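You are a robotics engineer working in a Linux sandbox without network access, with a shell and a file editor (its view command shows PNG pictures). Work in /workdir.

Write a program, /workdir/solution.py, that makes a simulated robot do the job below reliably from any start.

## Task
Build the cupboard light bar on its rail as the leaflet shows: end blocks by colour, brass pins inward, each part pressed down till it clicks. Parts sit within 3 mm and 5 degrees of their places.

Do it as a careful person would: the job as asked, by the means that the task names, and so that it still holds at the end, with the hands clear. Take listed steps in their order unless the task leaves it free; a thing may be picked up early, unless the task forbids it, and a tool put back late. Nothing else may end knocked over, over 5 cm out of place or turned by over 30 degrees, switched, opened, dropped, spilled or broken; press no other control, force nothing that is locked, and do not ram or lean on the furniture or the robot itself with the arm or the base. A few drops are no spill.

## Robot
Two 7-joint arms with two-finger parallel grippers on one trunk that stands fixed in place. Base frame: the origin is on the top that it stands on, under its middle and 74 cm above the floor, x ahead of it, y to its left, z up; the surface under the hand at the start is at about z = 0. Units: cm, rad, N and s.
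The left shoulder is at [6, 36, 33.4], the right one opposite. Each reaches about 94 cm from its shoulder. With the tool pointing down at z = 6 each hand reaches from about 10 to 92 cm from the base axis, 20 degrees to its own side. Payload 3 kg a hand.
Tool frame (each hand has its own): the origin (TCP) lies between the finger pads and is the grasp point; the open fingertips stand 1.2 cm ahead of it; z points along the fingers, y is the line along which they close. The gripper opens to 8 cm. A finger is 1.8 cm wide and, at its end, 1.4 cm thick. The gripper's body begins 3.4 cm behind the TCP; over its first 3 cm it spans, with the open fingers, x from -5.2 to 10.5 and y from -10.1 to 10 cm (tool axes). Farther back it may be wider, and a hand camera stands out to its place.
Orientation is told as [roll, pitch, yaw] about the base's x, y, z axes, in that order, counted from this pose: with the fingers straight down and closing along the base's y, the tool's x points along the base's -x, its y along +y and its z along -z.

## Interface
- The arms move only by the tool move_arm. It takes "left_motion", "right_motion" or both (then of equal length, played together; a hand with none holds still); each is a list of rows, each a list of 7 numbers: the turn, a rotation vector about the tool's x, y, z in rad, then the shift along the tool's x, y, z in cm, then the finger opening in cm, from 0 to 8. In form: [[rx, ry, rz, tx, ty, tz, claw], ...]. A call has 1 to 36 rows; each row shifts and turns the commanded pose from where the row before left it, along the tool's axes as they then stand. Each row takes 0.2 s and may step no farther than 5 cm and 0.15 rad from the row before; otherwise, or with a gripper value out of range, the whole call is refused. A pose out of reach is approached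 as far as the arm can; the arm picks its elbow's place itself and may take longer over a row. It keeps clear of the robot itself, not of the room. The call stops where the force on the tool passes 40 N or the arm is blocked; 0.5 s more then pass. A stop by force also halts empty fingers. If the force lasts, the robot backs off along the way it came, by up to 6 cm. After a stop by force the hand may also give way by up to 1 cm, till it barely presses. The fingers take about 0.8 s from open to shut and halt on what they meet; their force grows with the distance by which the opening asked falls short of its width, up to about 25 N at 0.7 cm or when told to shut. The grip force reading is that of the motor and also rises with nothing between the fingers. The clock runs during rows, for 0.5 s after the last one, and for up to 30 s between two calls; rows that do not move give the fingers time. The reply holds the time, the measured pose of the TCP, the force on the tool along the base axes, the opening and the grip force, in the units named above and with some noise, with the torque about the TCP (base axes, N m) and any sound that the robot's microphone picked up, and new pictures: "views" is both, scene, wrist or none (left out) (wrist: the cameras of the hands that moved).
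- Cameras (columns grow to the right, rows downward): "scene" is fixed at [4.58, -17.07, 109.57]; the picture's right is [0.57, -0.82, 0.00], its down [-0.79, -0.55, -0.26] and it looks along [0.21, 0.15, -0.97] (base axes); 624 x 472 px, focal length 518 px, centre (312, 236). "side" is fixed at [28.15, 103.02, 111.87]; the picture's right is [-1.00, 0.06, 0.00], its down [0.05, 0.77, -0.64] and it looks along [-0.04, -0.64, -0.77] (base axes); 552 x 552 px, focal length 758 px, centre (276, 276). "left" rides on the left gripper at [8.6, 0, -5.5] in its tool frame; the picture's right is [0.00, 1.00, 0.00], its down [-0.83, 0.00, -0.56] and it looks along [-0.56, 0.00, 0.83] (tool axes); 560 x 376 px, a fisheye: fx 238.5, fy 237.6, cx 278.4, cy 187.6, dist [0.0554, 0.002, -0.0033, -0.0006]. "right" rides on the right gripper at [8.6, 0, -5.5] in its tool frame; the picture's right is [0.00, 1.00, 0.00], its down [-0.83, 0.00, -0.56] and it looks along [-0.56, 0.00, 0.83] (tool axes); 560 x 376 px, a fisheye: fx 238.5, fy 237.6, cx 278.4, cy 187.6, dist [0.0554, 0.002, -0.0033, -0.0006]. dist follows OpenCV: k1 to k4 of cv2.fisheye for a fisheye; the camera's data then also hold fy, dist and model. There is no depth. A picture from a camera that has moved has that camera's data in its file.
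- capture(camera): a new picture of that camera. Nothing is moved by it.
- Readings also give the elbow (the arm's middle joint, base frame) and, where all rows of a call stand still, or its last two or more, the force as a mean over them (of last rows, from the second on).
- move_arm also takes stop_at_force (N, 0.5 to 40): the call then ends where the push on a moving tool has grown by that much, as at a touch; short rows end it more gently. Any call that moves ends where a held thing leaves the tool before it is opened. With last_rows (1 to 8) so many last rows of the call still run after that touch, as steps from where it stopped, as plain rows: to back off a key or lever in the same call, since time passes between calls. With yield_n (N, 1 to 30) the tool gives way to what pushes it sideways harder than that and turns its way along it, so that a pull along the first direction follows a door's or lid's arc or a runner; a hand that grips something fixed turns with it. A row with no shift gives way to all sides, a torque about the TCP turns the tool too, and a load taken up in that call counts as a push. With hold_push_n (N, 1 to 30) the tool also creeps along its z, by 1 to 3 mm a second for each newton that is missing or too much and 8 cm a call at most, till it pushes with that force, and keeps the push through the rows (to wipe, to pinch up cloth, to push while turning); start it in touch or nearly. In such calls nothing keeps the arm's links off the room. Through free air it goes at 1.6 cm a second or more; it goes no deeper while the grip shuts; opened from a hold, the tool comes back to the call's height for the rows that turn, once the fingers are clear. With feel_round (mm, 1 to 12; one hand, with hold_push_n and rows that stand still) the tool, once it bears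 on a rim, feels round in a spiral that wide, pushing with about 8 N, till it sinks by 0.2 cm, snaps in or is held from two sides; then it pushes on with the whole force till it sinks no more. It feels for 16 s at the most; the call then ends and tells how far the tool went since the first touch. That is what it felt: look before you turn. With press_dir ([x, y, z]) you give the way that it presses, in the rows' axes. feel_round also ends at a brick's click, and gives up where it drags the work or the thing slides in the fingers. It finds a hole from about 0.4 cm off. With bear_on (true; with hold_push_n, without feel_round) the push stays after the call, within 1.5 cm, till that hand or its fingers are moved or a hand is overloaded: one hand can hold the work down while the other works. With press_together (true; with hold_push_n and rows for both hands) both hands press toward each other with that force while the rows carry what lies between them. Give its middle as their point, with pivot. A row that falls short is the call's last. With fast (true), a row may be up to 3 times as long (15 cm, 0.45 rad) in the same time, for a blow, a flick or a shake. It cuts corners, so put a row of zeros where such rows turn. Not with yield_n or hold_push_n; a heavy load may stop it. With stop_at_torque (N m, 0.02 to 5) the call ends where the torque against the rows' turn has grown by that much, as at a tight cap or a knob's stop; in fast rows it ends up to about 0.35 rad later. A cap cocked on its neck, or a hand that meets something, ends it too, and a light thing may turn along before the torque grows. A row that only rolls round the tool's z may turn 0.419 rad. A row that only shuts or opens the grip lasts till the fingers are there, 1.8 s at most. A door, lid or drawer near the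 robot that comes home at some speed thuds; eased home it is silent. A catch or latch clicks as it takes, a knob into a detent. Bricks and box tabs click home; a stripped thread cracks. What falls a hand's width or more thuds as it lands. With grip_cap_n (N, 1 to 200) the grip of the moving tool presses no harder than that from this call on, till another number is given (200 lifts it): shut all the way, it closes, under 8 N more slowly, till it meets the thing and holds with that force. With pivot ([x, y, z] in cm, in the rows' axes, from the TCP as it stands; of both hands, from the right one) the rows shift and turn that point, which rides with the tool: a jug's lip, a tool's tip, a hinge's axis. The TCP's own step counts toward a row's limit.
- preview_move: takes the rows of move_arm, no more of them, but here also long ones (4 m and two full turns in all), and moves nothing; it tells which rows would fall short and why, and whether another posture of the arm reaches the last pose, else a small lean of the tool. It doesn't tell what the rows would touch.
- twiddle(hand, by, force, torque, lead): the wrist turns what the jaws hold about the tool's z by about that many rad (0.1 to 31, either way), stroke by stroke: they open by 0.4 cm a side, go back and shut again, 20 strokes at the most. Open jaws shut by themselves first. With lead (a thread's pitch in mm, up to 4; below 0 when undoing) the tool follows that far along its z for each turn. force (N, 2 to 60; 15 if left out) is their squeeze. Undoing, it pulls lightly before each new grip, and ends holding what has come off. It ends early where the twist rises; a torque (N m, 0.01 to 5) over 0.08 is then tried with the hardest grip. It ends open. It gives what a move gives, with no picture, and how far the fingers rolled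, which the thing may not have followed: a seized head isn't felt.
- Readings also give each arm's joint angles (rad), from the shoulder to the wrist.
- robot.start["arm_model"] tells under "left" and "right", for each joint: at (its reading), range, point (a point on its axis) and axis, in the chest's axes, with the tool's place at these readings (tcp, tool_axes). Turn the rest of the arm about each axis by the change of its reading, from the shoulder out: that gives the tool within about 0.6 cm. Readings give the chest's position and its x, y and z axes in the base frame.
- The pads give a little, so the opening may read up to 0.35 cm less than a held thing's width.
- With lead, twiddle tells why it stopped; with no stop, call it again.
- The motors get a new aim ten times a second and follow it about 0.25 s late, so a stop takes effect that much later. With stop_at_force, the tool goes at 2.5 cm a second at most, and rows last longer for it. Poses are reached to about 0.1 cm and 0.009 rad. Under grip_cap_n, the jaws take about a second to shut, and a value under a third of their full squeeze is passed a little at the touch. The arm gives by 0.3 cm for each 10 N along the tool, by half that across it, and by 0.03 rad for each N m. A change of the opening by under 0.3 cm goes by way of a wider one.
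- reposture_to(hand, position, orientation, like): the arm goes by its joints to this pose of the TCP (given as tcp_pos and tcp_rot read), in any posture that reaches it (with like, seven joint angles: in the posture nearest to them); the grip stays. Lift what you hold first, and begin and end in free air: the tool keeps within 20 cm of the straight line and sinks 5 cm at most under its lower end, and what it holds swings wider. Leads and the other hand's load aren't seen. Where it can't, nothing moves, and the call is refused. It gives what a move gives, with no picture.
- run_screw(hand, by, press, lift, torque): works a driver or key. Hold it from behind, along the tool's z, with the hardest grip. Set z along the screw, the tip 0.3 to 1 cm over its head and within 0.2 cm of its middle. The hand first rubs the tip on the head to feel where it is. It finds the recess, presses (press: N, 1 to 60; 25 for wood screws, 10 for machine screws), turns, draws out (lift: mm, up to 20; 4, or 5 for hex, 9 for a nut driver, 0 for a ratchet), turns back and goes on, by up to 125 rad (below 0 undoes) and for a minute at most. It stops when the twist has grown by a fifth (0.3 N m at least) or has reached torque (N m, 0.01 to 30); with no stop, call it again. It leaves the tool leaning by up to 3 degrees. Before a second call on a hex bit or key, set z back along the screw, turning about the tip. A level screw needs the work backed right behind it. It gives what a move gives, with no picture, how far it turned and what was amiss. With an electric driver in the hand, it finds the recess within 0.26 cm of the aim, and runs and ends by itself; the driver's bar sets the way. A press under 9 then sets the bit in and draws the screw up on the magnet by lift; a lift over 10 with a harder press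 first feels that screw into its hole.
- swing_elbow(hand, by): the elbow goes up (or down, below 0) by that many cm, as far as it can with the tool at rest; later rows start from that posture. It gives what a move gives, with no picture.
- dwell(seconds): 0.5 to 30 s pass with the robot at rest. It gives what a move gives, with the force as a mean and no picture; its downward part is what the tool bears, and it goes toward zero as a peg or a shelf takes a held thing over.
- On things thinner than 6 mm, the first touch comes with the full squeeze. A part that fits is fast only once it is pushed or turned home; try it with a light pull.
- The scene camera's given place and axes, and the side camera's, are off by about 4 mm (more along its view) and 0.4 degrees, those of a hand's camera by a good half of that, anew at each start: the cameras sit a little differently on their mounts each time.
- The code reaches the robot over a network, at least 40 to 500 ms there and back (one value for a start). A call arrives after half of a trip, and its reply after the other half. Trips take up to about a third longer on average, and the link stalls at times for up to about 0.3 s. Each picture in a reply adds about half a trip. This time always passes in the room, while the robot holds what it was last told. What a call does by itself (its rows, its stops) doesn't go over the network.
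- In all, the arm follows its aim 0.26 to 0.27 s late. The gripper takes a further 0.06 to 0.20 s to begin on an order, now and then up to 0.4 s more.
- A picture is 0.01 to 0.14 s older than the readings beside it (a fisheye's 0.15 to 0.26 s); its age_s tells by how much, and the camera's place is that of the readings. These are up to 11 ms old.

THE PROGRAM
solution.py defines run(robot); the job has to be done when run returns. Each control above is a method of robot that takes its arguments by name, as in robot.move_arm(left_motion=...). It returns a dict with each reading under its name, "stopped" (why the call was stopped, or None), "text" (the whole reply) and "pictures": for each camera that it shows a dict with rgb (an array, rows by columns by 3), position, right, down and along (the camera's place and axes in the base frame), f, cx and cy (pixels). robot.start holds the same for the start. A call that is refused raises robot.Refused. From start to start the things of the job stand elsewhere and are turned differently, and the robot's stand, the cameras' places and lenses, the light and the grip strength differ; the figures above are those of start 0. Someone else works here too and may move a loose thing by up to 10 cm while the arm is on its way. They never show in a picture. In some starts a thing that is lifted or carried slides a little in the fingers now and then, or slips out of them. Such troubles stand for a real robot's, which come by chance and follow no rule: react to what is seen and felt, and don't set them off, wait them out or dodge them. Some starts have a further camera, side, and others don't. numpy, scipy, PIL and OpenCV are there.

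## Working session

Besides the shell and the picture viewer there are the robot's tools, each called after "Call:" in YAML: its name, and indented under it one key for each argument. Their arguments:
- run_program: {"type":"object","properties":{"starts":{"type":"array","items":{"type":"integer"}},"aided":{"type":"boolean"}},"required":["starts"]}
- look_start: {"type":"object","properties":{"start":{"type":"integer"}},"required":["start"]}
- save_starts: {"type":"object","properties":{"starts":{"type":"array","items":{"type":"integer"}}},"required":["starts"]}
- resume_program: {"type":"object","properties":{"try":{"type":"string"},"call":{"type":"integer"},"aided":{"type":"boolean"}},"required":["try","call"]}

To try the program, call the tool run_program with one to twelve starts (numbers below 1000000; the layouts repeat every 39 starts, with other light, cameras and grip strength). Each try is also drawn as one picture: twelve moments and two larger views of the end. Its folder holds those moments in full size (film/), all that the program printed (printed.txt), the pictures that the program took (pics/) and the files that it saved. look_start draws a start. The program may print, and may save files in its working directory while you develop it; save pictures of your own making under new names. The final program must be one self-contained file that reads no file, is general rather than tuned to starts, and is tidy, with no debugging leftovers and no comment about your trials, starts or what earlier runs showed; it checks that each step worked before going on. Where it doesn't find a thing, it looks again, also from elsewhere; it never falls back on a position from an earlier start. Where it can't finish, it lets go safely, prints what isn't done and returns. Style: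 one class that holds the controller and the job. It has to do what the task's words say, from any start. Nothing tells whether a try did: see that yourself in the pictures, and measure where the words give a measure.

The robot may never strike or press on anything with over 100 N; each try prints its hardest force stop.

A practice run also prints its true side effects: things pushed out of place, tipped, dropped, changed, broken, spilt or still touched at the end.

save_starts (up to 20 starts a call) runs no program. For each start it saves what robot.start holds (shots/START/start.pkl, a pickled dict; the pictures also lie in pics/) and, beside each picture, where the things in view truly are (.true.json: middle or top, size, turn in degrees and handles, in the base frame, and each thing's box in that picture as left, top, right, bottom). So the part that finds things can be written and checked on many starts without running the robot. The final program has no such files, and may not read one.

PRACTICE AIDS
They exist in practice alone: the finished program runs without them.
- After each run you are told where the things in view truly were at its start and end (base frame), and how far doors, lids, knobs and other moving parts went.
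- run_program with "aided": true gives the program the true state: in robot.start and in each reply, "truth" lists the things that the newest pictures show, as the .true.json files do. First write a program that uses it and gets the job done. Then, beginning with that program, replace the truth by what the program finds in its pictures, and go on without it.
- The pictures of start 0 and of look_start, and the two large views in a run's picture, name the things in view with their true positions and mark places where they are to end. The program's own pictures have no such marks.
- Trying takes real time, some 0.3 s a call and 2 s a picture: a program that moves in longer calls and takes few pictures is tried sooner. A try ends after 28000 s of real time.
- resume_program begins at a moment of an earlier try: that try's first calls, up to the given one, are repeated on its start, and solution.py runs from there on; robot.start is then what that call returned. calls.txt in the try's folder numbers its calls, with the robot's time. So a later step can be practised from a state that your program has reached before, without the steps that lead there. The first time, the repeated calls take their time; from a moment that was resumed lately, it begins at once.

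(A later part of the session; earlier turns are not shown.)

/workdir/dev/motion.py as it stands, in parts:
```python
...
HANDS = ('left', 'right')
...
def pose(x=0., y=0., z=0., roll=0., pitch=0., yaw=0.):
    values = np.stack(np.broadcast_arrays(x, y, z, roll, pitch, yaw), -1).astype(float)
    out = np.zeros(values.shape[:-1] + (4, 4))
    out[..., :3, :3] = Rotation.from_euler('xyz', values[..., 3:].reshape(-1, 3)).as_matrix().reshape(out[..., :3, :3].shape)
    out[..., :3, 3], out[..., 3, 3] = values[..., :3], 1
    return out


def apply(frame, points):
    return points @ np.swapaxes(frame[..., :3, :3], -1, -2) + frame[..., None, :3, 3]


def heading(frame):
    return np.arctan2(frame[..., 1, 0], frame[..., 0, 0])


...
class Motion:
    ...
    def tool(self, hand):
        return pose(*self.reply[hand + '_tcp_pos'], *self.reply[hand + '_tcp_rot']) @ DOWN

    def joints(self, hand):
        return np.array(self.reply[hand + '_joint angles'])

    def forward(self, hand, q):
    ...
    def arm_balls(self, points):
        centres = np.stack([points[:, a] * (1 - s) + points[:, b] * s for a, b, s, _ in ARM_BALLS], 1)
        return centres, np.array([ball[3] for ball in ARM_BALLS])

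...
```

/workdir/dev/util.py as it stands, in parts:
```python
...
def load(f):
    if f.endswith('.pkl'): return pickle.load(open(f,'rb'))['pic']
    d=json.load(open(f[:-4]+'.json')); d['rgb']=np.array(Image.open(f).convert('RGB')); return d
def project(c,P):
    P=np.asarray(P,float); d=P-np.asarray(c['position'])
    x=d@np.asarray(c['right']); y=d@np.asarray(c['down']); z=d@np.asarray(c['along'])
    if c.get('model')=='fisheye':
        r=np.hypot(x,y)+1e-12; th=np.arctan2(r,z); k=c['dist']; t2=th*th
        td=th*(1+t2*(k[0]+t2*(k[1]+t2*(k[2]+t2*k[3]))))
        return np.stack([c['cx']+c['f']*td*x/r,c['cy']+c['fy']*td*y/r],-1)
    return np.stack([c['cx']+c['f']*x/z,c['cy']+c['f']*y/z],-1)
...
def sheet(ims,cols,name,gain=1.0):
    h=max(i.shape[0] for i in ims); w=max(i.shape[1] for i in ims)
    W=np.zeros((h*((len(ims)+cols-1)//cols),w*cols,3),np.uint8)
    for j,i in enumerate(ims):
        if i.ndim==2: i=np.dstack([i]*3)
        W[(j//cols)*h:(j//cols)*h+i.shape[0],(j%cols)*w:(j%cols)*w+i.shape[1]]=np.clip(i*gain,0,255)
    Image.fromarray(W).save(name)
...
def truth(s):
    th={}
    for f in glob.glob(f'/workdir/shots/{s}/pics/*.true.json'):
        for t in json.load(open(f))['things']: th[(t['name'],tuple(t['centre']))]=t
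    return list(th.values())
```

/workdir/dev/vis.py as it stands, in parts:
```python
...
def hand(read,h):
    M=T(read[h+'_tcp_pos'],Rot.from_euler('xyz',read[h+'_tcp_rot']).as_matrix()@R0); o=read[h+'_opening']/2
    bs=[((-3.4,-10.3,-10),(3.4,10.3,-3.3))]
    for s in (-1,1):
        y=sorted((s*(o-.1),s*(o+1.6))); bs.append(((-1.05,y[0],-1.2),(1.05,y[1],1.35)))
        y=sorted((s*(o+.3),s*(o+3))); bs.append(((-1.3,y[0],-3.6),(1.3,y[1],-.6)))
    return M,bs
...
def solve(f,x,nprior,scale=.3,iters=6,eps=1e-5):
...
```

```bash
cd /workdir/dev; cat >> util.py <<'E'
def survey(n):
    f=sorted(glob.glob(f'/workdir/runs/*_start{n}/survey.pkl'))[-1]; d=pickle.load(open(f,'rb'))
    for v in d['views']: v['pic']['rgb']=cv2.imdecode(v['pic']['rgb'],1)
    return d
E
cat > /tmp/t.py <<'E'
import sys,time; sys.path.insert(0,'/workdir/dev')
from util import *
np.set_printoptions(suppress=True,precision=3,linewidth=150)
ims=[]
for n,k in ((0,4),(6,5),(21,0),(22,7),(23,11),(26,12),(16,4),(35,9)):
    d=survey(n); v=d['views'][k]; im=cv2.GaussianBlur(v['pic']['rgb'].astype(np.float32),(0,0),1.0)[:376,:560]+2
    L=np.log(im); a=L[...,2]-L[...,0]; b=L[...,1]-(L[...,0]+L[...,2])/2
    rail=[t for t in truth(n) if t['name']=='light rail'][0]['centre']
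    g=np.stack(np.meshgrid(np.arange(14,45.),rail[1]+np.arange(-25,25.),[0.]),-1).reshape(-1,3)
    uv=project(v['pic'],g).astype(int); ok=(uv[:,0]>0)&(uv[:,0]<560)&(uv[:,1]>0)&(uv[:,1]<250); uv=uv[ok]
    a0=np.median(a[uv[:,1],uv[:,0]]); b0=np.median(b[uv[:,1],uv[:,0]]); print(n,k,a0,b0,np.median(im[uv[:,1],uv[:,0]],0))
    ims+= [v['pic']['rgb'][:376,:560],np.clip(np.dstack([128-(a-a0)*800,128+(b-b0)*1600,128+(a-a0)*800]),0,255)]
sheet(ims,4,'a.png')
E
python3 /tmp/t.py
```

```text
0 4 -0.009840488 0.00534153 [124.72  125.053 123.754]
6 5 0.03756404 0.004501939 [95.91  97.268 98.725]
21 0 0.11008501 -0.0006737709 [89.943 94.066 99.146]
22 7 0.010284901 -0.0021739006 [134.372 134.482 135.585]
23 11 0.018113613 -0.005774498 [117.362 117.589 119.147]
26 12 0.07726598 0.010645866 [108.221 113.322 116.187]
16 4 0.034902334 0.00560236 [110.615 113.312 114.691]
35 9 -0.08654404 -0.013818741 [102.564  96.466  93.352]
```

View /workdir/dev/a.png

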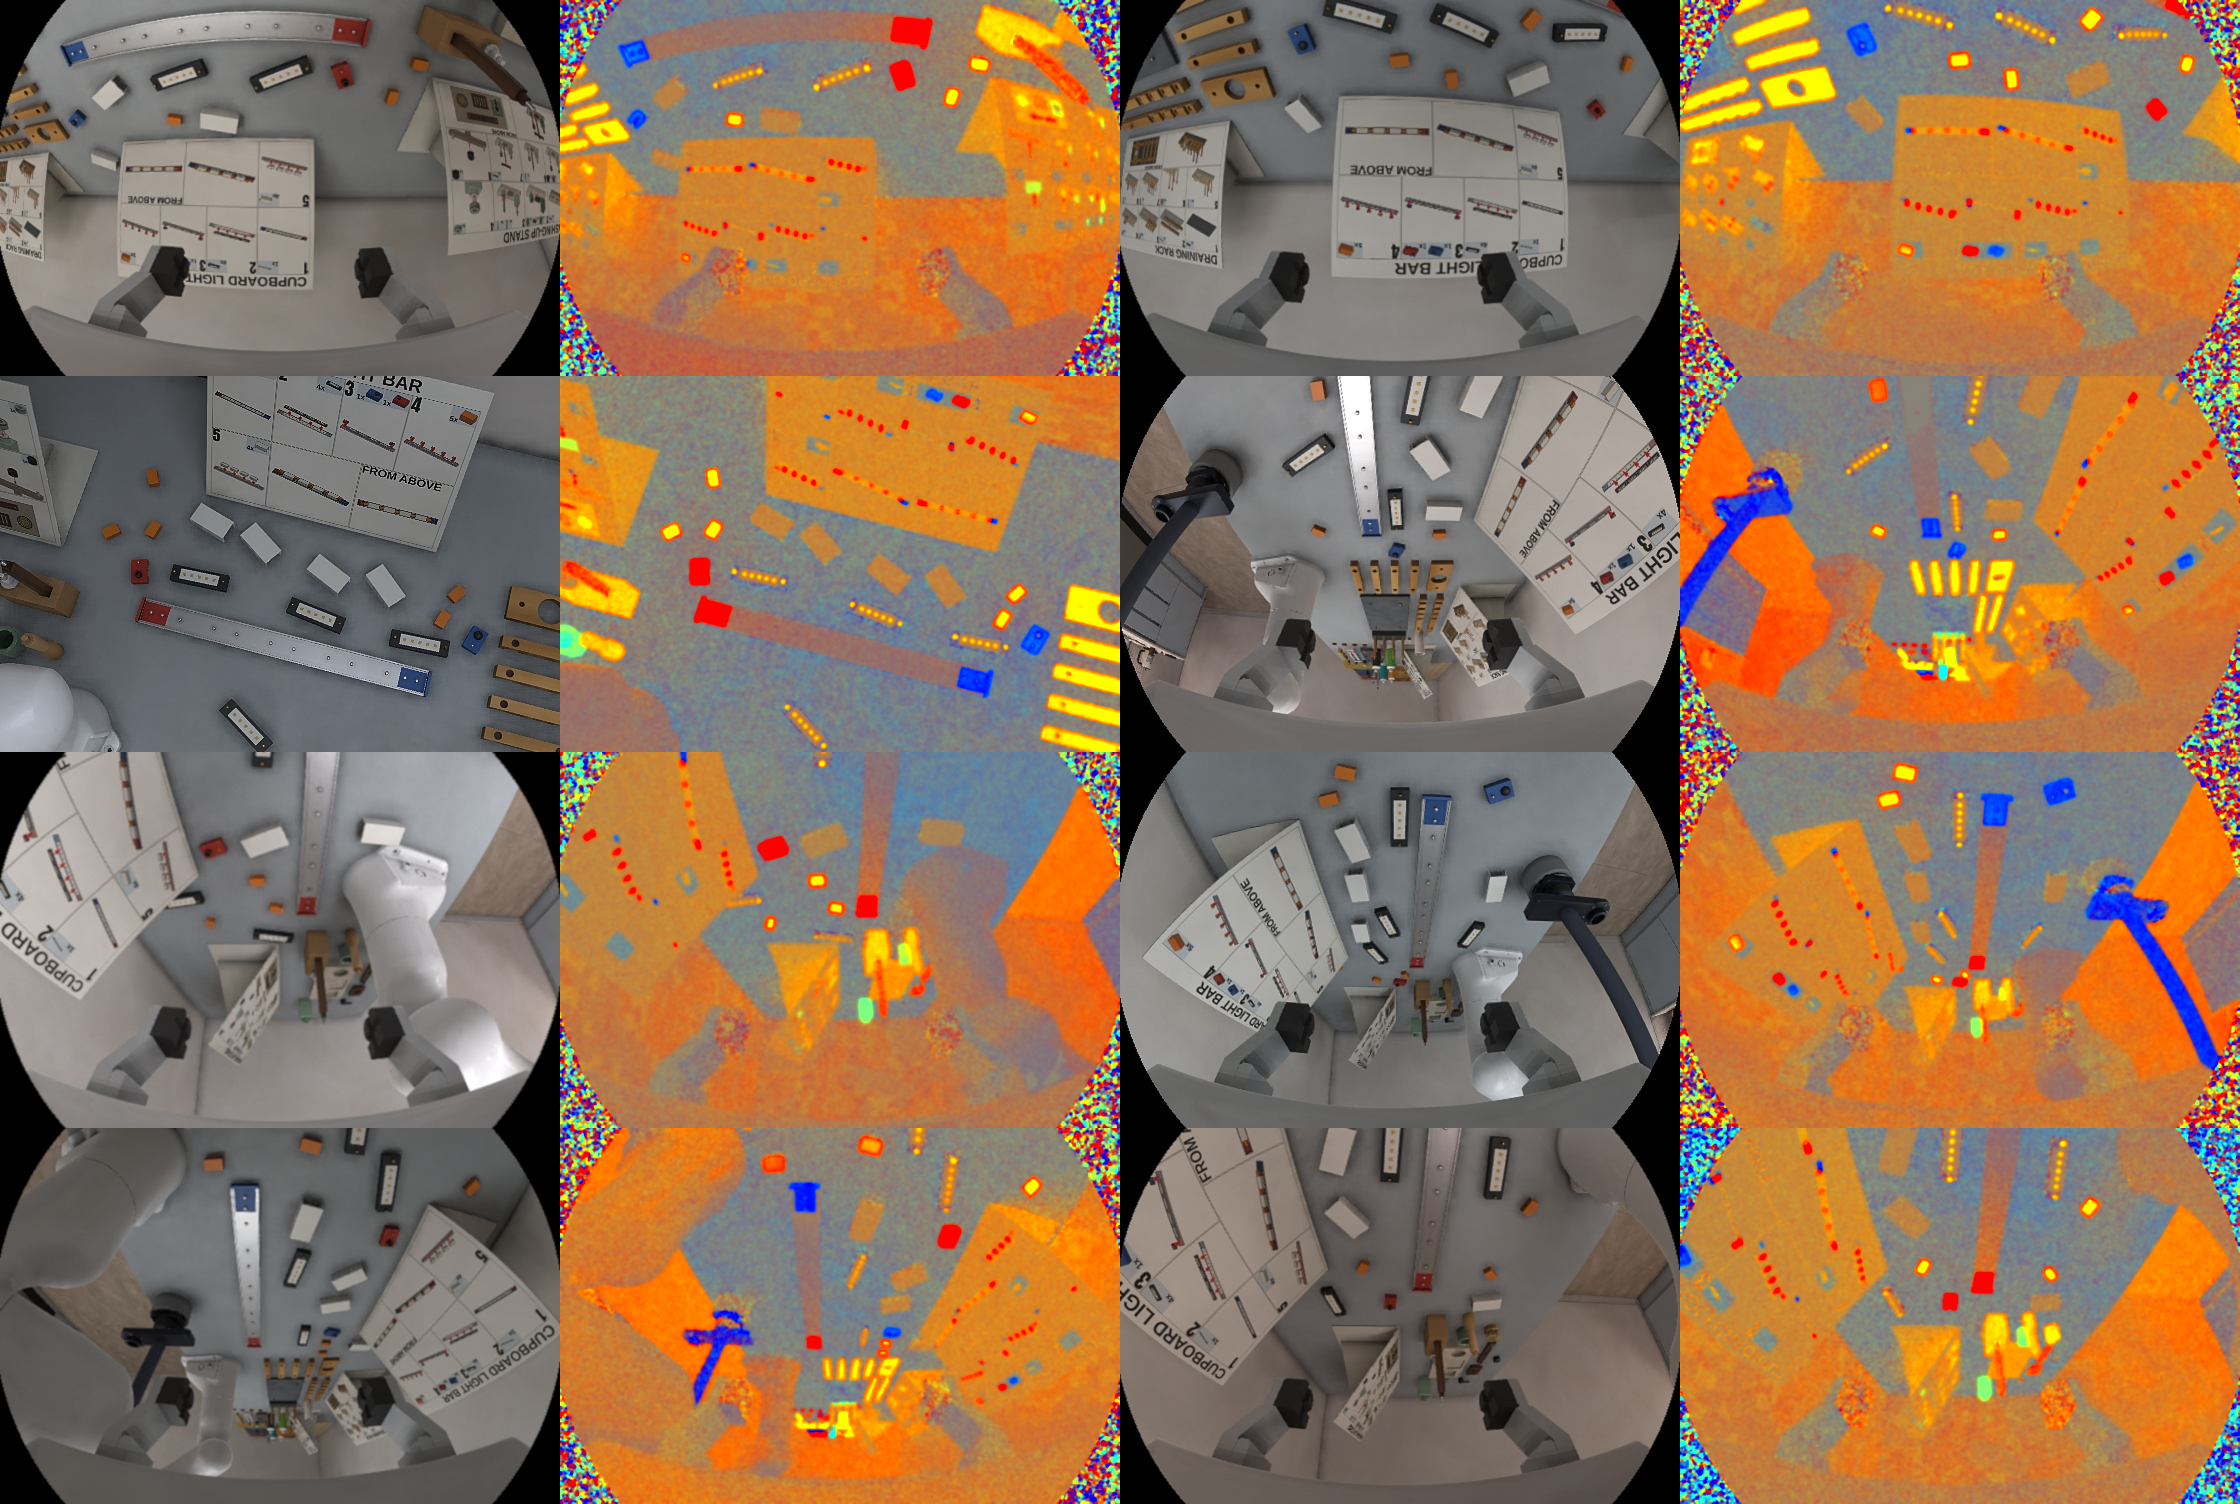

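```bash
cd /workdir/dev; cat > /tmp/t.py <<'E'
import sys,time; sys.path.insert(0,'/workdir/dev')
from util import *
np.set_printoptions(suppress=True,precision=2,linewidth=150)
for n in (0,6,21,22,23,26,16,35):
    d=survey(n); T=truth(n); st={}; A=[]
    for v in d['views']:
        im=cv2.GaussianBlur(v['pic']['rgb'].astype(np.float32),(0,0),.8)+2
        L=np.log(im); a=L[...,2]-L[...,0]
        rail=[t for t in T if t['name']=='light rail'][0]['centre']
        g=np.stack(np.meshgrid(np.arange(8,50.),rail[1]+np.arange(-30,30.),[0.]),-1).reshape(-1,3)
        H=250 if v['cam']!='scene' else 470
        uv=project(v['pic'],g).astype(int); ok=(uv[:,0]>30)&(uv[:,0]<530)&(uv[:,1]>0)&(uv[:,1]<H); uv=uv[ok]
        if len(uv)<100: continue
        s=a[uv[:,1],uv[:,0]]; a0=np.percentile(s,70)
        for _ in range(5): a0=s[abs(s-a0)<.03].mean()
        ref=np.median(im[uv[:,1],uv[:,0]][abs(s-a0)<.03],0); A.append(a0)
        for t in T:
            y=np.radians(t['yaw']); ex=np.array([np.cos(y),np.sin(y),0]); ey=np.array([-ex[1],ex[0],0]); c=np.array([*t['centre'][:2],0])
            pts={'link piece':{'link':(0,0,1.4)},'opal cover':{'cover':(0,0,2.3)},'power block':{'red':(.4,.8,1.4)},'sensor block':{'blue':(-.4,.8,1.4)},'lamp module':{'dark':(4.2,.8,1.4),'strip':(.65,.55,1.4)},'light rail':{'rp':(-22,1,.5),'bp':(22,1,.5),'rail':(5,0,.5)}}[t['name']]
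            for k,p in pts.items():
                P=c+p[0]*ex+p[1]*ey+[0,0,p[2]]; u=project(v['pic'],P).round().astype(int)
                if 30<u[0]<530 and 0<u[1]<H and (np.linalg.norm(P-v['pic']['position'])<50): st.setdefault(k,[]).append(im[u[1],u[0]]/ref)
    print(n,np.array(A))
    for k in ('link','red','rp','blue','bp','cover','strip','dark','rail'):
        x=np.array(st[k]); r,g,b=x.T; P=lambda v:np.percentile(v,[10,50,90])
        print('  %5s'%k,'lum',P(np.log(x.mean(1))),'warm',P(np.log(r/b)),'hue',P((g-b)/(r-b+1e-9)))
E
python3 /tmp/t.py | awk 'NR<=10 || /^[0-9]/ || /link|cover|dark/'
```

```text
0 [ 0.05 -0.01  0.02 -0.01 -0.01 -0.01 -0.01 -0.   -0.01 -0.01  0.01  0.01  0.02  0.02]
   link lum [-0.35 -0.19 -0.07] warm [0.97 1.36 1.66] hue [0.38 0.42 0.43]
    red lum [-0.68 -0.54 -0.32] warm [0.48 1.17 1.35] hue [0.04 0.07 0.08]
     rp lum [-0.67 -0.35 -0.25] warm [0.65 0.89 1.34] hue [0.05 0.05 0.08]
   blue lum [-0.71 -0.47 -0.28] warm [-1.02 -0.89 -0.66] hue [0.62 0.64 0.67]
     bp lum [-0.44 -0.42 -0.4 ] warm [-0.97 -0.84 -0.78] hue [0.62 0.64 0.65]
  cover lum [0.33 0.38 0.45] warm [0.07 0.08 0.09] hue [0.46 0.49 0.53]
  strip lum [0.09 0.32 0.39] warm [0.06 0.08 0.12] hue [0.43 0.51 0.55]
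   dark lum [-1.3  -0.98 -0.57] warm [0.   0.03 0.24] hue [-0.07  0.41  1.58]
   rail lum [-0.08  0.33  0.54] warm [0.02 0.04 0.09] hue [0.08 0.27 0.31]
6 [0.04 0.05 0.02 0.05 0.05 0.04 0.05 0.04 0.05 0.04 0.05 0.05 0.05 0.05]
   link lum [-0.22 -0.15 -0.07] warm [1.11 1.46 1.59] hue [0.38 0.42 0.43]
  cover lum [0.3  0.36 0.45] warm [0.07 0.08 0.08] hue [0.49 0.51 0.53]
   dark lum [-1.12 -0.99 -0.75] warm [-0.    0.01  0.07] hue [-0.61  0.32  5.55]
21 [0.12 0.07 0.05 0.07 0.07 0.07 0.07 0.07 0.07 0.07 0.05 0.05 0.05 0.05]
   link lum [-0.32 -0.2  -0.04] warm [1.11 1.52 1.62] hue [0.38 0.41 0.42]
  cover lum [0.31 0.36 0.45] warm [0.07 0.09 0.1 ] hue [0.45 0.51 0.54]
   dark lum [-1.19 -1.01 -0.71] warm [-0.01  0.02  0.26] hue [-2.08  0.38  1.67]
22 [-0.01  0.01  0.04  0.01  0.01  0.    0.01  0.01  0.01  0.01  0.04  0.04  0.04  0.04]
   link lum [-0.24 -0.11 -0.04] warm [0.85 1.34 1.62] hue [0.38 0.41 0.43]
  cover lum [0.3  0.35 0.43] warm [0.07 0.08 0.09] hue [0.44 0.49 0.54]
   dark lum [-1.18 -0.94 -0.41] warm [-0.01  0.01  0.06] hue [-0.35  0.2   2.72]
23 [ 0.15 -0.02  0.04 -0.02 -0.02 -0.02 -0.01 -0.01 -0.02  0.04  0.04  0.02  0.04  0.04]
   link lum [-0.33 -0.16 -0.01] warm [0.99 1.46 1.67] hue [0.37 0.42 0.43]
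  cover lum [0.35 0.4  0.48] warm [0.07 0.08 0.09] hue [0.47 0.49 0.54]
   dark lum [-1.1  -0.93 -0.65] warm [0.01 0.02 0.14] hue [-1.38 -0.04  0.61]
26 [ 0.18 -0.03  0.08 -0.03 -0.03 -0.03 -0.02 -0.02 -0.02  0.08  0.07  0.08  0.08  0.08]
   link lum [-0.25 -0.18 -0.04] warm [1.06 1.49 1.56] hue [0.37 0.41 0.42]
  cover lum [0.32 0.38 0.46] warm [0.08 0.09 0.09] hue [0.45 0.5  0.56]
   dark lum [-1.18 -0.9  -0.67] warm [0.   0.04 0.26] hue [-0.54  0.45  0.57]
16 [0.11 0.03 0.08 0.03 0.03 0.04 0.04 0.04 0.08 0.08 0.08 0.08 0.09]
   link lum [-0.39 -0.23 -0.1 ] warm [0.98 1.32 1.68] hue [0.38 0.41 0.42]
  cover lum [0.28 0.36 0.44] warm [0.08 0.09 0.1 ] hue [0.46 0.49 0.52]
   dark lum [-1.31 -0.93 -0.43] warm [-0.01  0.01  0.17] hue [-0.52  0.5   1.23]
35 [ 0.07 -0.07  0.03 -0.08 -0.08 -0.08 -0.08 -0.08 -0.07 -0.09 -0.08 -0.08 -0.08  0.02]
   link lum [-0.26 -0.19 -0.05] warm [1.15 1.49 1.71] hue [0.38 0.41 0.43]
  cover lum [0.31 0.39 0.46] warm [0.07 0.08 0.09] hue [0.45 0.49 0.54]
   dark lum [-1.5  -0.95 -0.73] warm [-0.01  0.04  0.24] hue [-0.34  0.29  0.6 ]
```

```bash
cd /workdir/dev; cat > sight.py <<'E'
from motion import *
#--
SIZE = {'lamp': (4.95, 1.4, 1.4), 'power block': (2.05, 1.4, 1.4), 'sensor block': (2.05, 1.4, 1.4),
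        'link': (1.4, 0.9, 1.4), 'cover': (3.45, 1.8, 2.3), 'rail': (25.25, 2.2, 1.2)}
PLACES = {'lamp': [(u, 0.5, 0) for u in (-15, -5, 5, 15)], 'power block': [(-22.05, 0.5, 0)],
          'sensor block': [(22.05, 0.5, np.pi)], 'link': [(u, 1.9, 0) for u in (-20, -10, 0, 10, 20)],
          'cover': [(u, 0.5, 0) for u in (-15, -5, 5, 15)]}
TINT = {'bright': (.58, .58, .58), 'dark': (-.58, -.58, -.58), 'orange': (.7, 0, -.7), 'red': (.8, -.4, -.4),
        'blue': (-.7, 0, .7), 'any': (0, 0, 0)}
TABLE, ORANGE, RED, BLUE, DARK, WHITE = range(6)
OUTLINE, CREASE, PRINT = range(3)
FLAT = (3, 3, 1e-3, 1e-4, 1e-4, 0.3)
BEVEL = 0.03


def ramp(value, low, high):
    return np.clip((value - low) / (high - low), 0, 1)


def box_edges(low, high, tint, mode, step=0.2):
    """Sample points on a box's edges; each row: point, tangent, the two faces' normals, tint, mode."""
    rows, unit, ends = [], np.eye(3), (low, high)
    for axis, a, b in product(range(2 if mode == PRINT else 3), (0, 1), (1,) if mode == PRINT else (0, 1)):
        i, j = np.delete(range(3), axis)
        count = max(1, int((high[axis] - low[axis] - 0.4) / step + 1.01))
        for along in (low[axis] + high[axis]) / 2 + (np.arange(count) - (count - 1) / 2) * step:
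            point = unit[axis] * along + unit[i] * ends[a][i] + unit[j] * ends[b][j]
            rows.append([*point, *unit[axis], *unit[j] * (2 * b - 1), *unit[i] * (2 * a - 1), *TINT[tint], mode])
    return np.array(rows)


def shape_of(kind):
    """The edges by which a thing is fitted to a picture, and the boxes that it fills."""
    length, width, height = np.subtract(SIZE[kind], BEVEL)
    body = ((-length, -width, BEVEL), (length, width, height))
    pin = lambda x: ((x - 0.25, -0.25, 1.4), (x + 0.25, 0.25, 2.15))
    if kind == 'lamp':
        edges = [box_edges(*body, 'dark', OUTLINE, 0.35), box_edges((-3.375, -0.92, 0), (3.375, 0.92, 1.42), 'bright', PRINT)]
        edges += [box_edges((x - 0.255, -0.255, 0), (x + 0.255, 0.255, 1.45), 'orange', PRINT) for x in np.arange(-2, 3) * 1.3]
        return np.vstack(edges), [body, pin(-4.25), pin(4.25)]
    if kind == 'link':
        return box_edges(*body, 'orange', CREASE, 0.12), [body]
    if kind == 'cover':
        edges = box_edges(*body, 'any', CREASE)
        return edges[(edges[:, 4] == 0) | (edges[:, 2] > 1)], [body]
    if kind != 'rail':
        edges = box_edges(*body, 'red' if kind == 'power block' else 'blue', CREASE)
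        return edges, [body, pin(1.35), ((-1.75, -0.75, 1.4), (-0.25, 0.75, 2.25))]
    edges = box_edges((-24.7, -2.18, 0), (24.7, 2.18, 0.85), 'bright', OUTLINE, 0.5)
    edges, boxes = [edges[edges[:, 3] == 1]], [((-24.7, y - 0.14, 0), (24.7, y + 0.14, 0.85)) for y in (-2.04, 2.04)]
    for end, tint in ((-1, 'red'), (1, 'blue')):
        boxes.append(((end * 24.97 - 0.25, -width, BEVEL), (end * 24.97 + 0.25, width, height)))
        cap = box_edges(*boxes[-1], tint, OUTLINE)
        edges += [cap[abs(cap[:, 0]) > 24.8], box_edges((end * 22.39 - 2.19, -1.68, 0), (end * 22.39 + 2.19, 1.68, 0.51), tint, PRINT)]
    return np.vstack(edges), boxes


def hidden(eye, points, solids):
    """Which points lie behind one of the boxes, as seen from the eye."""
    out = np.zeros(len(points), bool)
    for frame, boxes in solids:
        origin = (eye - frame[:3, 3]) @ frame[:3, :3]
        rays = (points - eye) @ frame[:3, :3] + 1e-9
        low, high = (np.swapaxes(boxes, 0, 1)[:, :, None] - origin) / rays
        enter, leave = np.minimum(low, high).max(-1), np.maximum(low, high).min(-1)
        out |= ((enter < leave) & (leave > 0) & ((1 - enter) * np.linalg.norm(rays, axis=1) > 0.15)).any(0)
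    return out


class Sight(Motion):
    def __init__(self, robot):
        super().__init__(robot)
        self.shapes = {kind: shape_of(kind) for kind in SIZE}
        self.mounts = {camera: np.eye(4) for camera in ('scene',) + HANDS}
        self.table_hues = {camera: [] for camera in self.mounts}
        self.rail = None
        self.loose = []
        self.seated = []

    def look(self, camera):
        return self.view_of(camera, self.robot.capture(camera=camera)['pictures'][camera])

    def view_of(self, camera, picture):
        frame = np.eye(4)
        frame[:3] = np.transpose([picture[key] for key in ('right', 'down', 'along', 'position')])
        angles = np.linspace(0, 1.5, 600)
        spread = angles * np.polyval([*picture['dist'][::-1], 1], angles ** 2) if picture.get('model') == 'fisheye' else np.tan(angles)
        view = SimpleNamespace(camera=camera, frame=frame, rgb=picture['rgb'].astype(np.float32), angles=angles, spread=spread,
                               focal=np.array([picture['f'], picture.get('fy', picture['f'])]), centre=np.array([picture['cx'], picture['cy']]))
        height, width = view.rgb.shape[:2]
        pixels = np.dstack(np.meshgrid(np.arange(1.5, width, 4), np.arange(1.5, height, 4)))
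        flat = (pixels.reshape(-1, 2) - view.centre) / view.focal
        radius = np.linalg.norm(flat, axis=1)
        angle = np.interp(radius, spread, angles)
        rays = np.c_[flat * (np.sin(angle) / radius)[:, None], np.cos(angle)] @ frame[:3, :3].T
        blocked = self.robot_in_view(camera, frame[:3, 3], rays) | (camera in HANDS) & (radius * view.focal[0] > width / 2 - 14)
        view.free = cv2.resize(1 - blocked.reshape(pixels.shape[:2]).astype(np.float32), (width, height))
        ground = frame[0, 3] - rays[:, 0] * frame[2, 3] / np.minimum(rays[:, 2], -1e-3)
        view.colours = self.colours(view, (~blocked & (rays[:, 2] < -0.6) & (ground > 0) & (ground < 52)).reshape(pixels.shape[:2]))
        return view

    def robot_in_view(self, camera, eye, rays):
        balls = [(x, 0, z, 6) for x in (-6, 2) for z in range(0, 90, 5)]
        solids = []
        for hand in HANDS:
            centres, radii = self.arm_balls(self.forward(hand, self.joints(hand)[None])[1])
            balls += [(*centre, radius + 1.5) for centre, radius in zip(centres[0], radii)]
            balls += [(*self.arms[hand].points[0, :2], z, 9) for z in range(5, 42, 6)]
            half = self.reply[hand + '_opening'] / 2
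            boxes = [((-3, -10.5, -11), (3, 10.5, -3.2))] + [((-4.5, -4.5, -30), (4.5, 4.5, -11)), ((-5, -2, -9), (11, 2, -4))] * (hand != camera)
            for side in (-1, 1):
                for (x, y0, z0), (y1, z1) in (((1.0, -0.05, -1.2), (1.4, 1.3)), ((1.2, 0.3, -3.6), (2.8, -0.7))):
                    y0, y1 = sorted((side * (half + y0), side * (half + y1)))
                    boxes.append(((-x, y0, z0), (x, y1, z1)))
            solids.append((self.tool(hand), boxes))
        balls = np.array(balls)
        offsets = balls[:, :3] - eye
        tangents = np.sqrt(np.maximum((offsets ** 2).sum(1) - balls[:, 3] ** 2, 1))
        outside = np.linalg.norm(offsets, axis=1) > balls[:, 3]
        return (rays @ offsets.T > tangents)[:, outside].any(1) | hidden(eye, eye + 200 * rays, solids)

    def colours(self, view, bench):
        """Per pixel, how well it matches each colour class, judged against the table's own colour."""
        rgb = cv2.GaussianBlur(view.rgb, (0, 0), 0.7) + 3
        coarse = cv2.resize(rgb, bench.shape[::-1], interpolation=cv2.INTER_AREA)
        blueness, light = np.log(coarse[..., 2] / coarse[..., 0]), np.log(coarse.mean(2))
        hues = self.table_hues[view.camera]
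        if bench.sum() > 300 and view.frame[2, 3] > 25:
            hue = np.percentile(blueness[bench], 70, method='nearest')
            for _ in range(5):
                hue = blueness[bench & (abs(blueness - hue) < 0.03)].mean()
            hues.append(hue)
        table = abs(blueness - np.median(hues or [0.04])) < 0.035
        table = table & bench if (table & bench).sum() > 50 else table | (table.sum() < 50)
        table &= abs(light - np.percentile(light[table], 50, method='nearest')) < 0.35
        level = np.median(light[table])
        weight = table.astype(np.float32)
        local = level + cv2.GaussianBlur((light - level) * weight, (0, 0), 9) / (cv2.GaussianBlur(weight, (0, 0), 9) + 0.02)
        tone = np.median(coarse[table] / coarse[table].mean(1, keepdims=True), 0)
        red, green, blue = np.moveaxis(rgb / tone / np.exp(cv2.resize(local, rgb.shape[1::-1]))[..., None], -1, 0)
        light, warmth = np.log((red + green + blue) / 3), np.log(red / blue)
        hue = (green - blue) / np.maximum(red - blue, 0.05)
        smooth = cv2.GaussianBlur(warmth, (0, 0), 1.0)
        vivid, dull = ramp(warmth, 0.35, 0.75), ramp(abs(warmth), 0.5, 0.3)
        return np.dstack([
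            ramp(smooth, 0.06, 0.03) * ramp(smooth, -0.16, -0.1) * ramp(light, -0.6, -0.4) * ramp(light, 0.3, 0.2),
            vivid * ramp(hue, 0.2, 0.3) * ramp(hue, 0.54, 0.47), vivid * ramp(hue, 0.27, 0.17) * ramp(light, -1.4, -1.1),
            ramp(warmth, -0.35, -0.6) * ramp(light, -1.3, -1.0), dull * ramp(light, -0.4, -0.7),
            dull * ramp(light, 0.08, 0.24) * ramp(smooth, 0.02, 0.05), np.ones_like(light)]).astype(np.float32) * view.free[..., None]

    def camera_frame(self, view):
        return view.frame @ self.mounts[view.camera]

    def project(self, view, points):
        frame = self.camera_frame(view)
        local = (points - frame[:3, 3]) @ frame[:3, :3]
        radius = np.hypot(local[..., 0], local[..., 1]) + 1e-9
        scale = np.interp(np.arctan2(radius, local[..., 2]), view.angles, view.spread) / radius
        return view.centre + view.focal * local[..., :2] * scale[..., None]

    @staticmethod
    def sample(image, pixels):
        pixels = pixels.astype(np.float32)
        return cv2.remap(image, pixels[..., 0], pixels[..., 1], cv2.INTER_LINEAR)

    def top_view(self, views, grid, height):
        """The colour classes on a level plane, averaged over the views; the last channel tells what was seen at all."""
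        points = np.dstack([grid, np.full(grid.shape[:2], height)])
        total = 0
        for view in views:
            rays = view.frame[:3, 3] - points
            weight = (rays[..., 2] / np.linalg.norm(rays, axis=2)) ** 4 + 1e-3
            total = total + self.sample(view.colours, self.project(view, points)) * weight[..., None].astype(np.float32)
        return total / (total[..., -1:] + 1e-4)

    @staticmethod
    def match(layers, limit, step):
        """Peaks of a template made of nested rectangles; each layer: map, weight, outer and inner half sizes."""
        reach = int(max(np.hypot(*layer[2]) for layer in layers) / step) + 1
        x, y = np.meshgrid(*[np.arange(-reach, reach + 1) * step] * 2, indexing='ij')
        turns, scores = np.radians(np.arange(0, 180, 7.5)), []
        for turn in turns:
            u, v = abs(x * np.cos(turn) + y * np.sin(turn)), abs(y * np.cos(turn) - x * np.sin(turn))
            score = 0
            for image, weight, *sizes in layers:
                outer, inner = (ramp(np.minimum(a - u, b - v), -step / 2, step / 2) * (a > 0) for a, b in sizes)
                score = score + weight * cv2.filter2D(image, -1, (outer - inner) / (outer - inner).sum(), borderType=cv2.BORDER_CONSTANT)
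            scores.append(score)
        best = np.max(scores, 0)
        peaks = np.argwhere((best > limit) & (best == ndimage.maximum_filter(best, int(2.5 / step))))
        return sorted(((best[i, j], i, j, turns[np.argmax([s[i, j] for s in scores])]) for i, j in peaks), reverse=True)[:12]

    def candidates(self, views, low, high, kinds):
        """Likely poses of things that lie flat in this rectangle of the table, best first."""
        step = 0.2
        grid = np.dstack(np.meshgrid(np.arange(low[0], high[0], step), np.arange(low[1], high[1], step), indexing='ij'))
        foot, top, roof = (self.top_view(views, grid, height) for height in (0.2, 1.35, 2.3))
        found = []
        for kind in kinds:
            half, none = np.array(SIZE[kind][:2]), (0, 0)
            if kind == 'lamp':
                layers = [(top[..., DARK], 0.6, half, (3.4, 0.9)), (top[..., WHITE] + top[..., ORANGE] - top[..., DARK], 0.5, (3.3, 0.8), none),
                          (np.minimum(foot, top)[..., DARK], -0.6, half + 0.7, half)]
            else:
                colour = {'link': ORANGE, 'power block': RED, 'sensor block': BLUE, 'cover': WHITE}[kind]
                image = roof[..., WHITE] if kind == 'cover' else np.minimum(foot, top)[..., colour].copy()
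                layers = [(image, 1.3 if 'block' in kind else 1, half, none), (image, -1, half + 0.7, half)]
            for score, i, j, turn in self.match(layers, 0.35, step):
                place = pose(*grid[i, j], yaw=turn)
                if 'block' in kind:
                    spots = apply(place, np.array([(end * (1 + dx), dy, 1.7) for end in (1, -1) for dx, dy in product((-0.3, 0.3), repeat=2)]))
                    ahead, behind = sum(self.sample(view.colours[..., colour], self.project(view, spots[None])) for view in views).reshape(2, 4).sum(1)
                    place = place @ pose(yaw=np.pi * (ahead < behind))
                found.append(SimpleNamespace(kind=kind, pose=place, score=score))
        return sorted(found, key=lambda thing: -thing.score)

    def model(self, thing):
        """Edges and boxes of a thing; the rail's include the parts that sit on it."""
        edges, boxes = self.shapes[thing.kind]
        for part in self.seated if thing.kind == 'rail' else ():
            more, solids = self.shapes[part.kind]
            more = more.copy()
            more[:, :3] = apply(part.place, more[:, :3])
            more[:, 3:12] = (more[:, 3:12].reshape(-1, 3) @ part.place[:3, :3].T).reshape(-1, 9)
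            edges, boxes = np.vstack([edges, more]), boxes + list(np.sort(apply(part.place, np.array(solids)), 1))
        return edges, boxes

    def edges(self, view, frame, edges, solids, reach):
        """Finds a model's edges in a picture: points, the pixel miss across each, its gradient in space, and a weight."""
        camera = self.camera_frame(view)
        points = apply(frame, edges[:, :3])
        toward = (camera[:3, 3] - points) @ frame[:3, :3]
        distance = np.linalg.norm(toward, axis=1)
        first, second = (edges[:, 6:9] * toward).sum(1) > 0, (edges[:, 9:12] * toward).sum(1) > 0
        outline = np.where(edges[:, 15] == PRINT, first, first != second)
        pixels = self.project(view, points)
        keep = (outline | first & (edges[:, 15] == CREASE)) & (self.sample(view.free, pixels[None])[0] > 0.99)
        keep &= (pixels > 4).all(1) & (pixels < np.subtract(view.free.shape[::-1], 5)).all(1) & (distance < view.focal[0] / 4)
        keep[keep] = ~hidden(camera[:3, 3], points[keep], solids)
        if keep.sum() < 4:
            return None
        edges, points, pixels, distance, first, outline = (a[keep] for a in (edges, points, pixels, distance, first, outline))
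        slope = np.stack([self.project(view, points + 0.01 * axis) - pixels for axis in np.eye(3)], -1) / 0.01
        along = np.einsum('nij,nj->ni', slope, edges[:, 3:6] @ frame[:3, :3].T)
        along /= np.linalg.norm(along, axis=1, keepdims=True) + 1e-9
        across = along[:, ::-1] * (1, -1)
        inward = -np.where(first[:, None], edges[:, 9:12], edges[:, 6:9]) @ frame[:3, :3].T
        across *= np.sign(np.einsum('ni,nij,nj->n', across, slope, inward) + 1e-12)[:, None]
        span = np.clip(reach * view.focal[0] / distance, 1.6, 16)[:, None]
        offsets = np.arange(-np.ceil(span.max()) - 2, np.ceil(span.max()) + 2.1, 0.5)
        line = pixels[:, None] + offsets[:, None] * across[:, None]
        profile = np.mean([self.sample(view.rgb, line + shift * along[:, None]) for shift in (-1, 0, 1)], 0)
        change = ndimage.gaussian_filter1d(profile, 1.3, axis=1, order=1, mode='nearest') * 2
        tint = edges[:, None, 12:15] * outline[:, None, None]
        strength = np.where(tint.any(2), (change * tint).sum(2), np.linalg.norm(change, axis=2))
        peak = (strength == ndimage.maximum_filter1d(strength, 3)) & (abs(offsets) <= span) & (strength > 2)
        score = peak * strength * np.exp(-(offsets / span) ** 2)
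        index = np.clip(score.argmax(1), 1, len(offsets) - 2)
        before, middle, after = (strength[np.arange(len(index)), index + k] for k in (-1, 0, 1))
        miss = offsets[index] + np.clip(0.25 * (before - after) / np.minimum(before - 2 * middle + after, -1e-6), -0.5, 0.5)
        weight = peak.any(1) * ramp(middle, 0, 12) * np.where(outline, 1, 0.6)
        return points, miss, np.einsum('ni,nij->nj', across, slope), weight

    def fit(self, things, views, reaches=(0.6, 0.3, 0.15, 0.1), freedom=None, calibrate=()):
        """Moves things (and the named cameras' mounts) till their edges match the pictures; sets support and spread."""
        models = [self.model(thing) for thing in things]
        origins = [thing.pose for thing in things] + [self.mounts[camera] for camera in calibrate]
        prior = np.concatenate(list(freedom or [FLAT] * len(things)) + [(0.3, 0.3, 0.5, 0.007, 0.007, 0.007)] * len(calibrate))
        prior, state = np.diag((0.5 / prior) ** 2), np.zeros(len(prior))
        for reach in reaches:
            solids = [(thing.pose, boxes) for thing, (_, boxes) in zip(things, models)]
            parts = [(np.zeros((0, len(state))), [], [], [])]
            for view, (index, thing) in product(views, enumerate(things)):
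                found = self.edges(view, thing.pose, models[index][0], solids if len(things) < 4 else solids[index:index + 1], reach)
                if found:
                    points, miss, gradient, weight = found
                    rows = np.zeros((len(points), len(origins), 6))
                    movers = [(index, thing.pose, 1)]
                    if view.camera in calibrate:
                        movers.append((len(things) + calibrate.index(view.camera), self.camera_frame(view), -1))
                    for slot, frame, sign in movers:
                        rows[:, slot] = sign * np.hstack([gradient @ frame[:3, :3], np.cross(points - frame[:3, 3], gradient) @ frame[:3, :3]])
                    parts.append((rows.reshape(len(points), -1), miss, weight, np.full(len(points), index)))
            rows, miss, weight, owner = (np.concatenate(column) for column in zip(*parts))
            left = miss
            for scale in (3, 1.5, 0.7, 0.4, 0.4)[0 if reach > 0.2 else 2:]:
                weighted = rows.T * weight ** 2 / (1 + (left / scale) ** 2)
                change = np.linalg.solve(weighted @ rows + prior, weighted @ miss - prior @ state)
                left = miss - rows @ change
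            state += change
            moved = [origin @ pose(*shift) for origin, shift in zip(origins, state.reshape(-1, 6))]
            self.mounts.update(zip(calibrate, moved[len(things):]))
            for thing, frame in zip(things, moved):
                thing.pose = frame
        spread = 0.5 * np.sqrt(np.diag(np.linalg.inv(weighted @ rows + prior))).reshape(-1, 6)
        for index, thing in enumerate(things):
            own = owner == index
            thing.support = ((abs(left) < 0.8) & (weight > 0.15))[own].sum() / max(own.sum(), 20)
            thing.spread = spread[index]

    def find_rail(self, views):
        """The rail, known by its red and its blue end; None if these views don't show it."""
        step = 0.4
        grid = np.dstack(np.meshgrid(np.arange(0, 70, step), np.arange(-90, 120, step), indexing='ij'))
        top = self.top_view(views, grid, 0.6)
        ends = []
        for colour in (RED, BLUE):
            image = cv2.GaussianBlur(top[..., colour], (0, 0), 1.2 / step)
            peaks = (image > 0.2) & (image == ndimage.maximum_filter(image, 9))
            ends.append(grid[peaks][np.argsort(-image[peaks])[:6]])
        rails = []
        for red, blue in product(*ends):
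            if abs(np.linalg.norm(blue - red) - 45.3) < 2:
                rails.append(SimpleNamespace(kind='rail', pose=pose(*(red + blue) / 2, yaw=np.arctan2(*(blue - red)[::-1]))))
                self.fit(rails[-1:], views, (1.0, 0.6, 0.3))
        return max((rail for rail in rails if rail.support > 0.3), key=lambda rail: rail.support, default=None)
E
cat > /tmp/t.py <<'E'
import sys,time; sys.path.insert(0,'/workdir/dev')
from sight import *; import util
np.set_printoptions(suppress=True,precision=3,linewidth=150)
KIND={'light rail':'rail','lamp module':'lamp','power block':'power block','sensor block':'sensor block','link piece':'link','opal cover':'cover'}
def setup(n,cls):
    d=util.survey(n); m=cls(SimpleNamespace(start=d['start'])); V=[]
    for v in d['views']: m.reply=v['read']; V.append(m.view_of(v['cam'],v['pic']))
    return m,V
def cmp(n,t):
    T=[x for x in util.truth(n) if KIND[x['name']]==t.kind]; x=min(T,key=lambda x:np.hypot(*(t.pose[:2,3]-x['centre'][:2])))
    a=np.degrees(heading(t.pose))-x['yaw']+180*(t.kind=='sensor block'); P=360 if 'block' in t.kind or t.kind=='rail' else 180
    return np.r_[t.pose[:2,3]-x['centre'][:2],(a+P/2)%P-P/2].round(2)
if __name__=='__main__':
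  for n in map(int,sys.argv[1:]):
    t0=time.time(); m,V=setup(n,Sight); t1=time.time()
    r=m.find_rail(V[:3]); print(n,'rail',r and (cmp(n,r),r.support)); t2=time.time()
    c=r.pose[:2,3]; C=m.candidates(V,(0,c[1]-50),(70,c[1]+50),list(PLACES)); t3=time.time()
    e0=[cmp(n,t) for t in C]
    m.fit(C+[r],V,(.6,.3,.15,.1),calibrate=('scene',)+HANDS); t4=time.time()
    for t,e in zip(C,e0): print('  %12s %.2f sup %.2f'%(t.kind,t.score,t.support),e,cmp(n,t))
    print(cmp(n,r),r.support,np.diff([t0,t1,t2,t3,t4]))
    for k,M in m.mounts.items(): print(k,M[:3,3],Rotation.from_matrix(M[:3,:3]).as_rotvec())
    ims=[]
    for v in V[:1]+V[3::2]: ims+=[v.rgb[:376,:560]*(.5+.5*v.free[:376,:560,None]),(v.colours[:376,:560,:6]@np.array([[90,90,90],[255,160,0],[255,0,0],[0,0,255],[0,130,0],[255,255,255]]))]
    util.sheet(ims,4,'a.png')
E
cp /tmp/t.py tsight.py; python3 tsight.py 26
```

```text
26 rail (array([ 0.61, -0.71, -0.22]), np.float64(0.6208791208791209))
   power block 0.79 sup 0.80 [ -0.1   -0.31 173.5 ] [  0.03   0.03 179.48]
  sensor block 0.76 sup 0.33 [ 9.5   3.59 62.  ] [ 9.34  4.06 60.96]
         cover 0.74 sup 0.75 [ 0.4  -0.71 -0.5 ] [ 0.03 -0.01  0.12]
         cover 0.71 sup 0.84 [ 0.   -0.01 -2.  ] [0.05 0.02 0.54]
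         cover 0.68 sup 0.80 [0.1  0.09 3.5 ] [ 0.03 -0.    0.12]
         cover 0.67 sup 0.75 [ 0.1   0.09 -2.  ] [ 0.02  0.03 -0.32]
  sensor block 0.64 sup 0.60 [ 0.3  -0.21  2.  ] [ 0.07 -0.02  1.12]
   power block 0.63 sup 0.34 [ -4.9  -13.11 113.5 ] [ -5.03 -12.83 108.36]
          link 0.62 sup 0.83 [ 0.   -0.11 -1.5 ] [ 0.05  0.01 -0.66]
          link 0.57 sup 0.85 [ 0.   -0.01 -2.5 ] [ 0.02 -0.02 -0.11]
          lamp 0.57 sup 0.89 [ 0.3  -0.31  0.  ] [ 0.08  0.01 -0.44]
          link 0.55 sup 0.74 [-0.1  -0.21 -5.  ] [ 0.13 -0.03 -3.58]
          lamp 0.54 sup 0.91 [ 0.2  -0.01 -4.  ] [ 0.06  0.03 -0.47]
          link 0.53 sup 0.67 [  0.1   -0.11 -12.  ] [ 0.02  0.1  -0.33]
          link 0.53 sup 0.70 [ 0.   -0.11  6.  ] [ 0.04  0.03 -0.19]
          lamp 0.52 sup 0.23 [  9.9   -1.61 -24.  ] [  9.7   -1.71 -24.43]
          lamp 0.51 sup 0.89 [ 0.1  -0.01 -1.5 ] [ 0.06  0.06 -0.25]
          lamp 0.51 sup 0.90 [ 0.5  -0.41  0.  ] [0.01 0.03 0.34]
          lamp 0.51 sup 0.09 [15.4  -6.61 11.  ] [15.29 -6.37 15.12]
          lamp 0.51 sup 0.13 [  5.4  -12.21 -11.5 ] [  5.06 -12.21 -17.89]
          lamp 0.51 sup 0.13 [  6.6    1.79 -11.5 ] [  6.     1.74 -19.53]
          lamp 0.50 sup 0.09 [18.5   7.69 30.  ] [18.15  7.83 30.2 ]
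          lamp 0.50 sup 0.11 [ 15.6   -9.61 -49.  ] [ 15.55  -9.47 -53.63]
          lamp 0.50 sup 0.21 [ -1.3  -17.41  22.5 ] [ -2.07 -17.49  25.42]
          lamp 0.50 sup 0.10 [ 15.6  -13.61 -41.5 ] [ 15.19 -13.05 -46.77]
         cover 0.40 sup 0.00 [ 25.8  -31.41  73.  ] [ 25.8  -31.41  73.  ]
         cover 0.40 sup 0.37 [ 6.9   9.49 -2.  ] [ 7.5   9.81 -5.59]
         cover 0.38 sup 0.00 [ 29.2  -31.41  73.  ] [ 29.2  -31.41  73.  ]
         cover 0.37 sup 0.26 [ 10.6   -2.21 -77.  ] [ 10.75  -1.68 -77.77]
          link 0.37 sup 0.28 [-18.4    9.99  50.  ] [-18.59  10.27  48.59]
         cover 0.36 sup 0.51 [-2.9  11.09 20.5 ] [-2.77 11.7  20.78]
         cover 0.36 sup 0.35 [ -7.4   -4.21 -32.  ] [ -7.57  -4.12 -32.72]
         cover 0.36 sup 0.14 [29.5  -8.71 -2.  ] [ 29.88  -9.19 -19.55]
         cover 0.35 sup 0.14 [30.5   3.29 -4.  ] [ 30.82   3.46 -10.17]
[ 0.05  0.09 -0.04] 0.7481003039513677 [ 1.537  0.071 14.258  5.68 ]
scene [-1.127 -0.262 -0.54 ] [-0.009  0.005 -0.003]
left [0.191 0.013 0.115] [-0.004  0.001  0.003]
right [ 0.088  0.085 -0.198] [-0.001  0.004  0.003]
```

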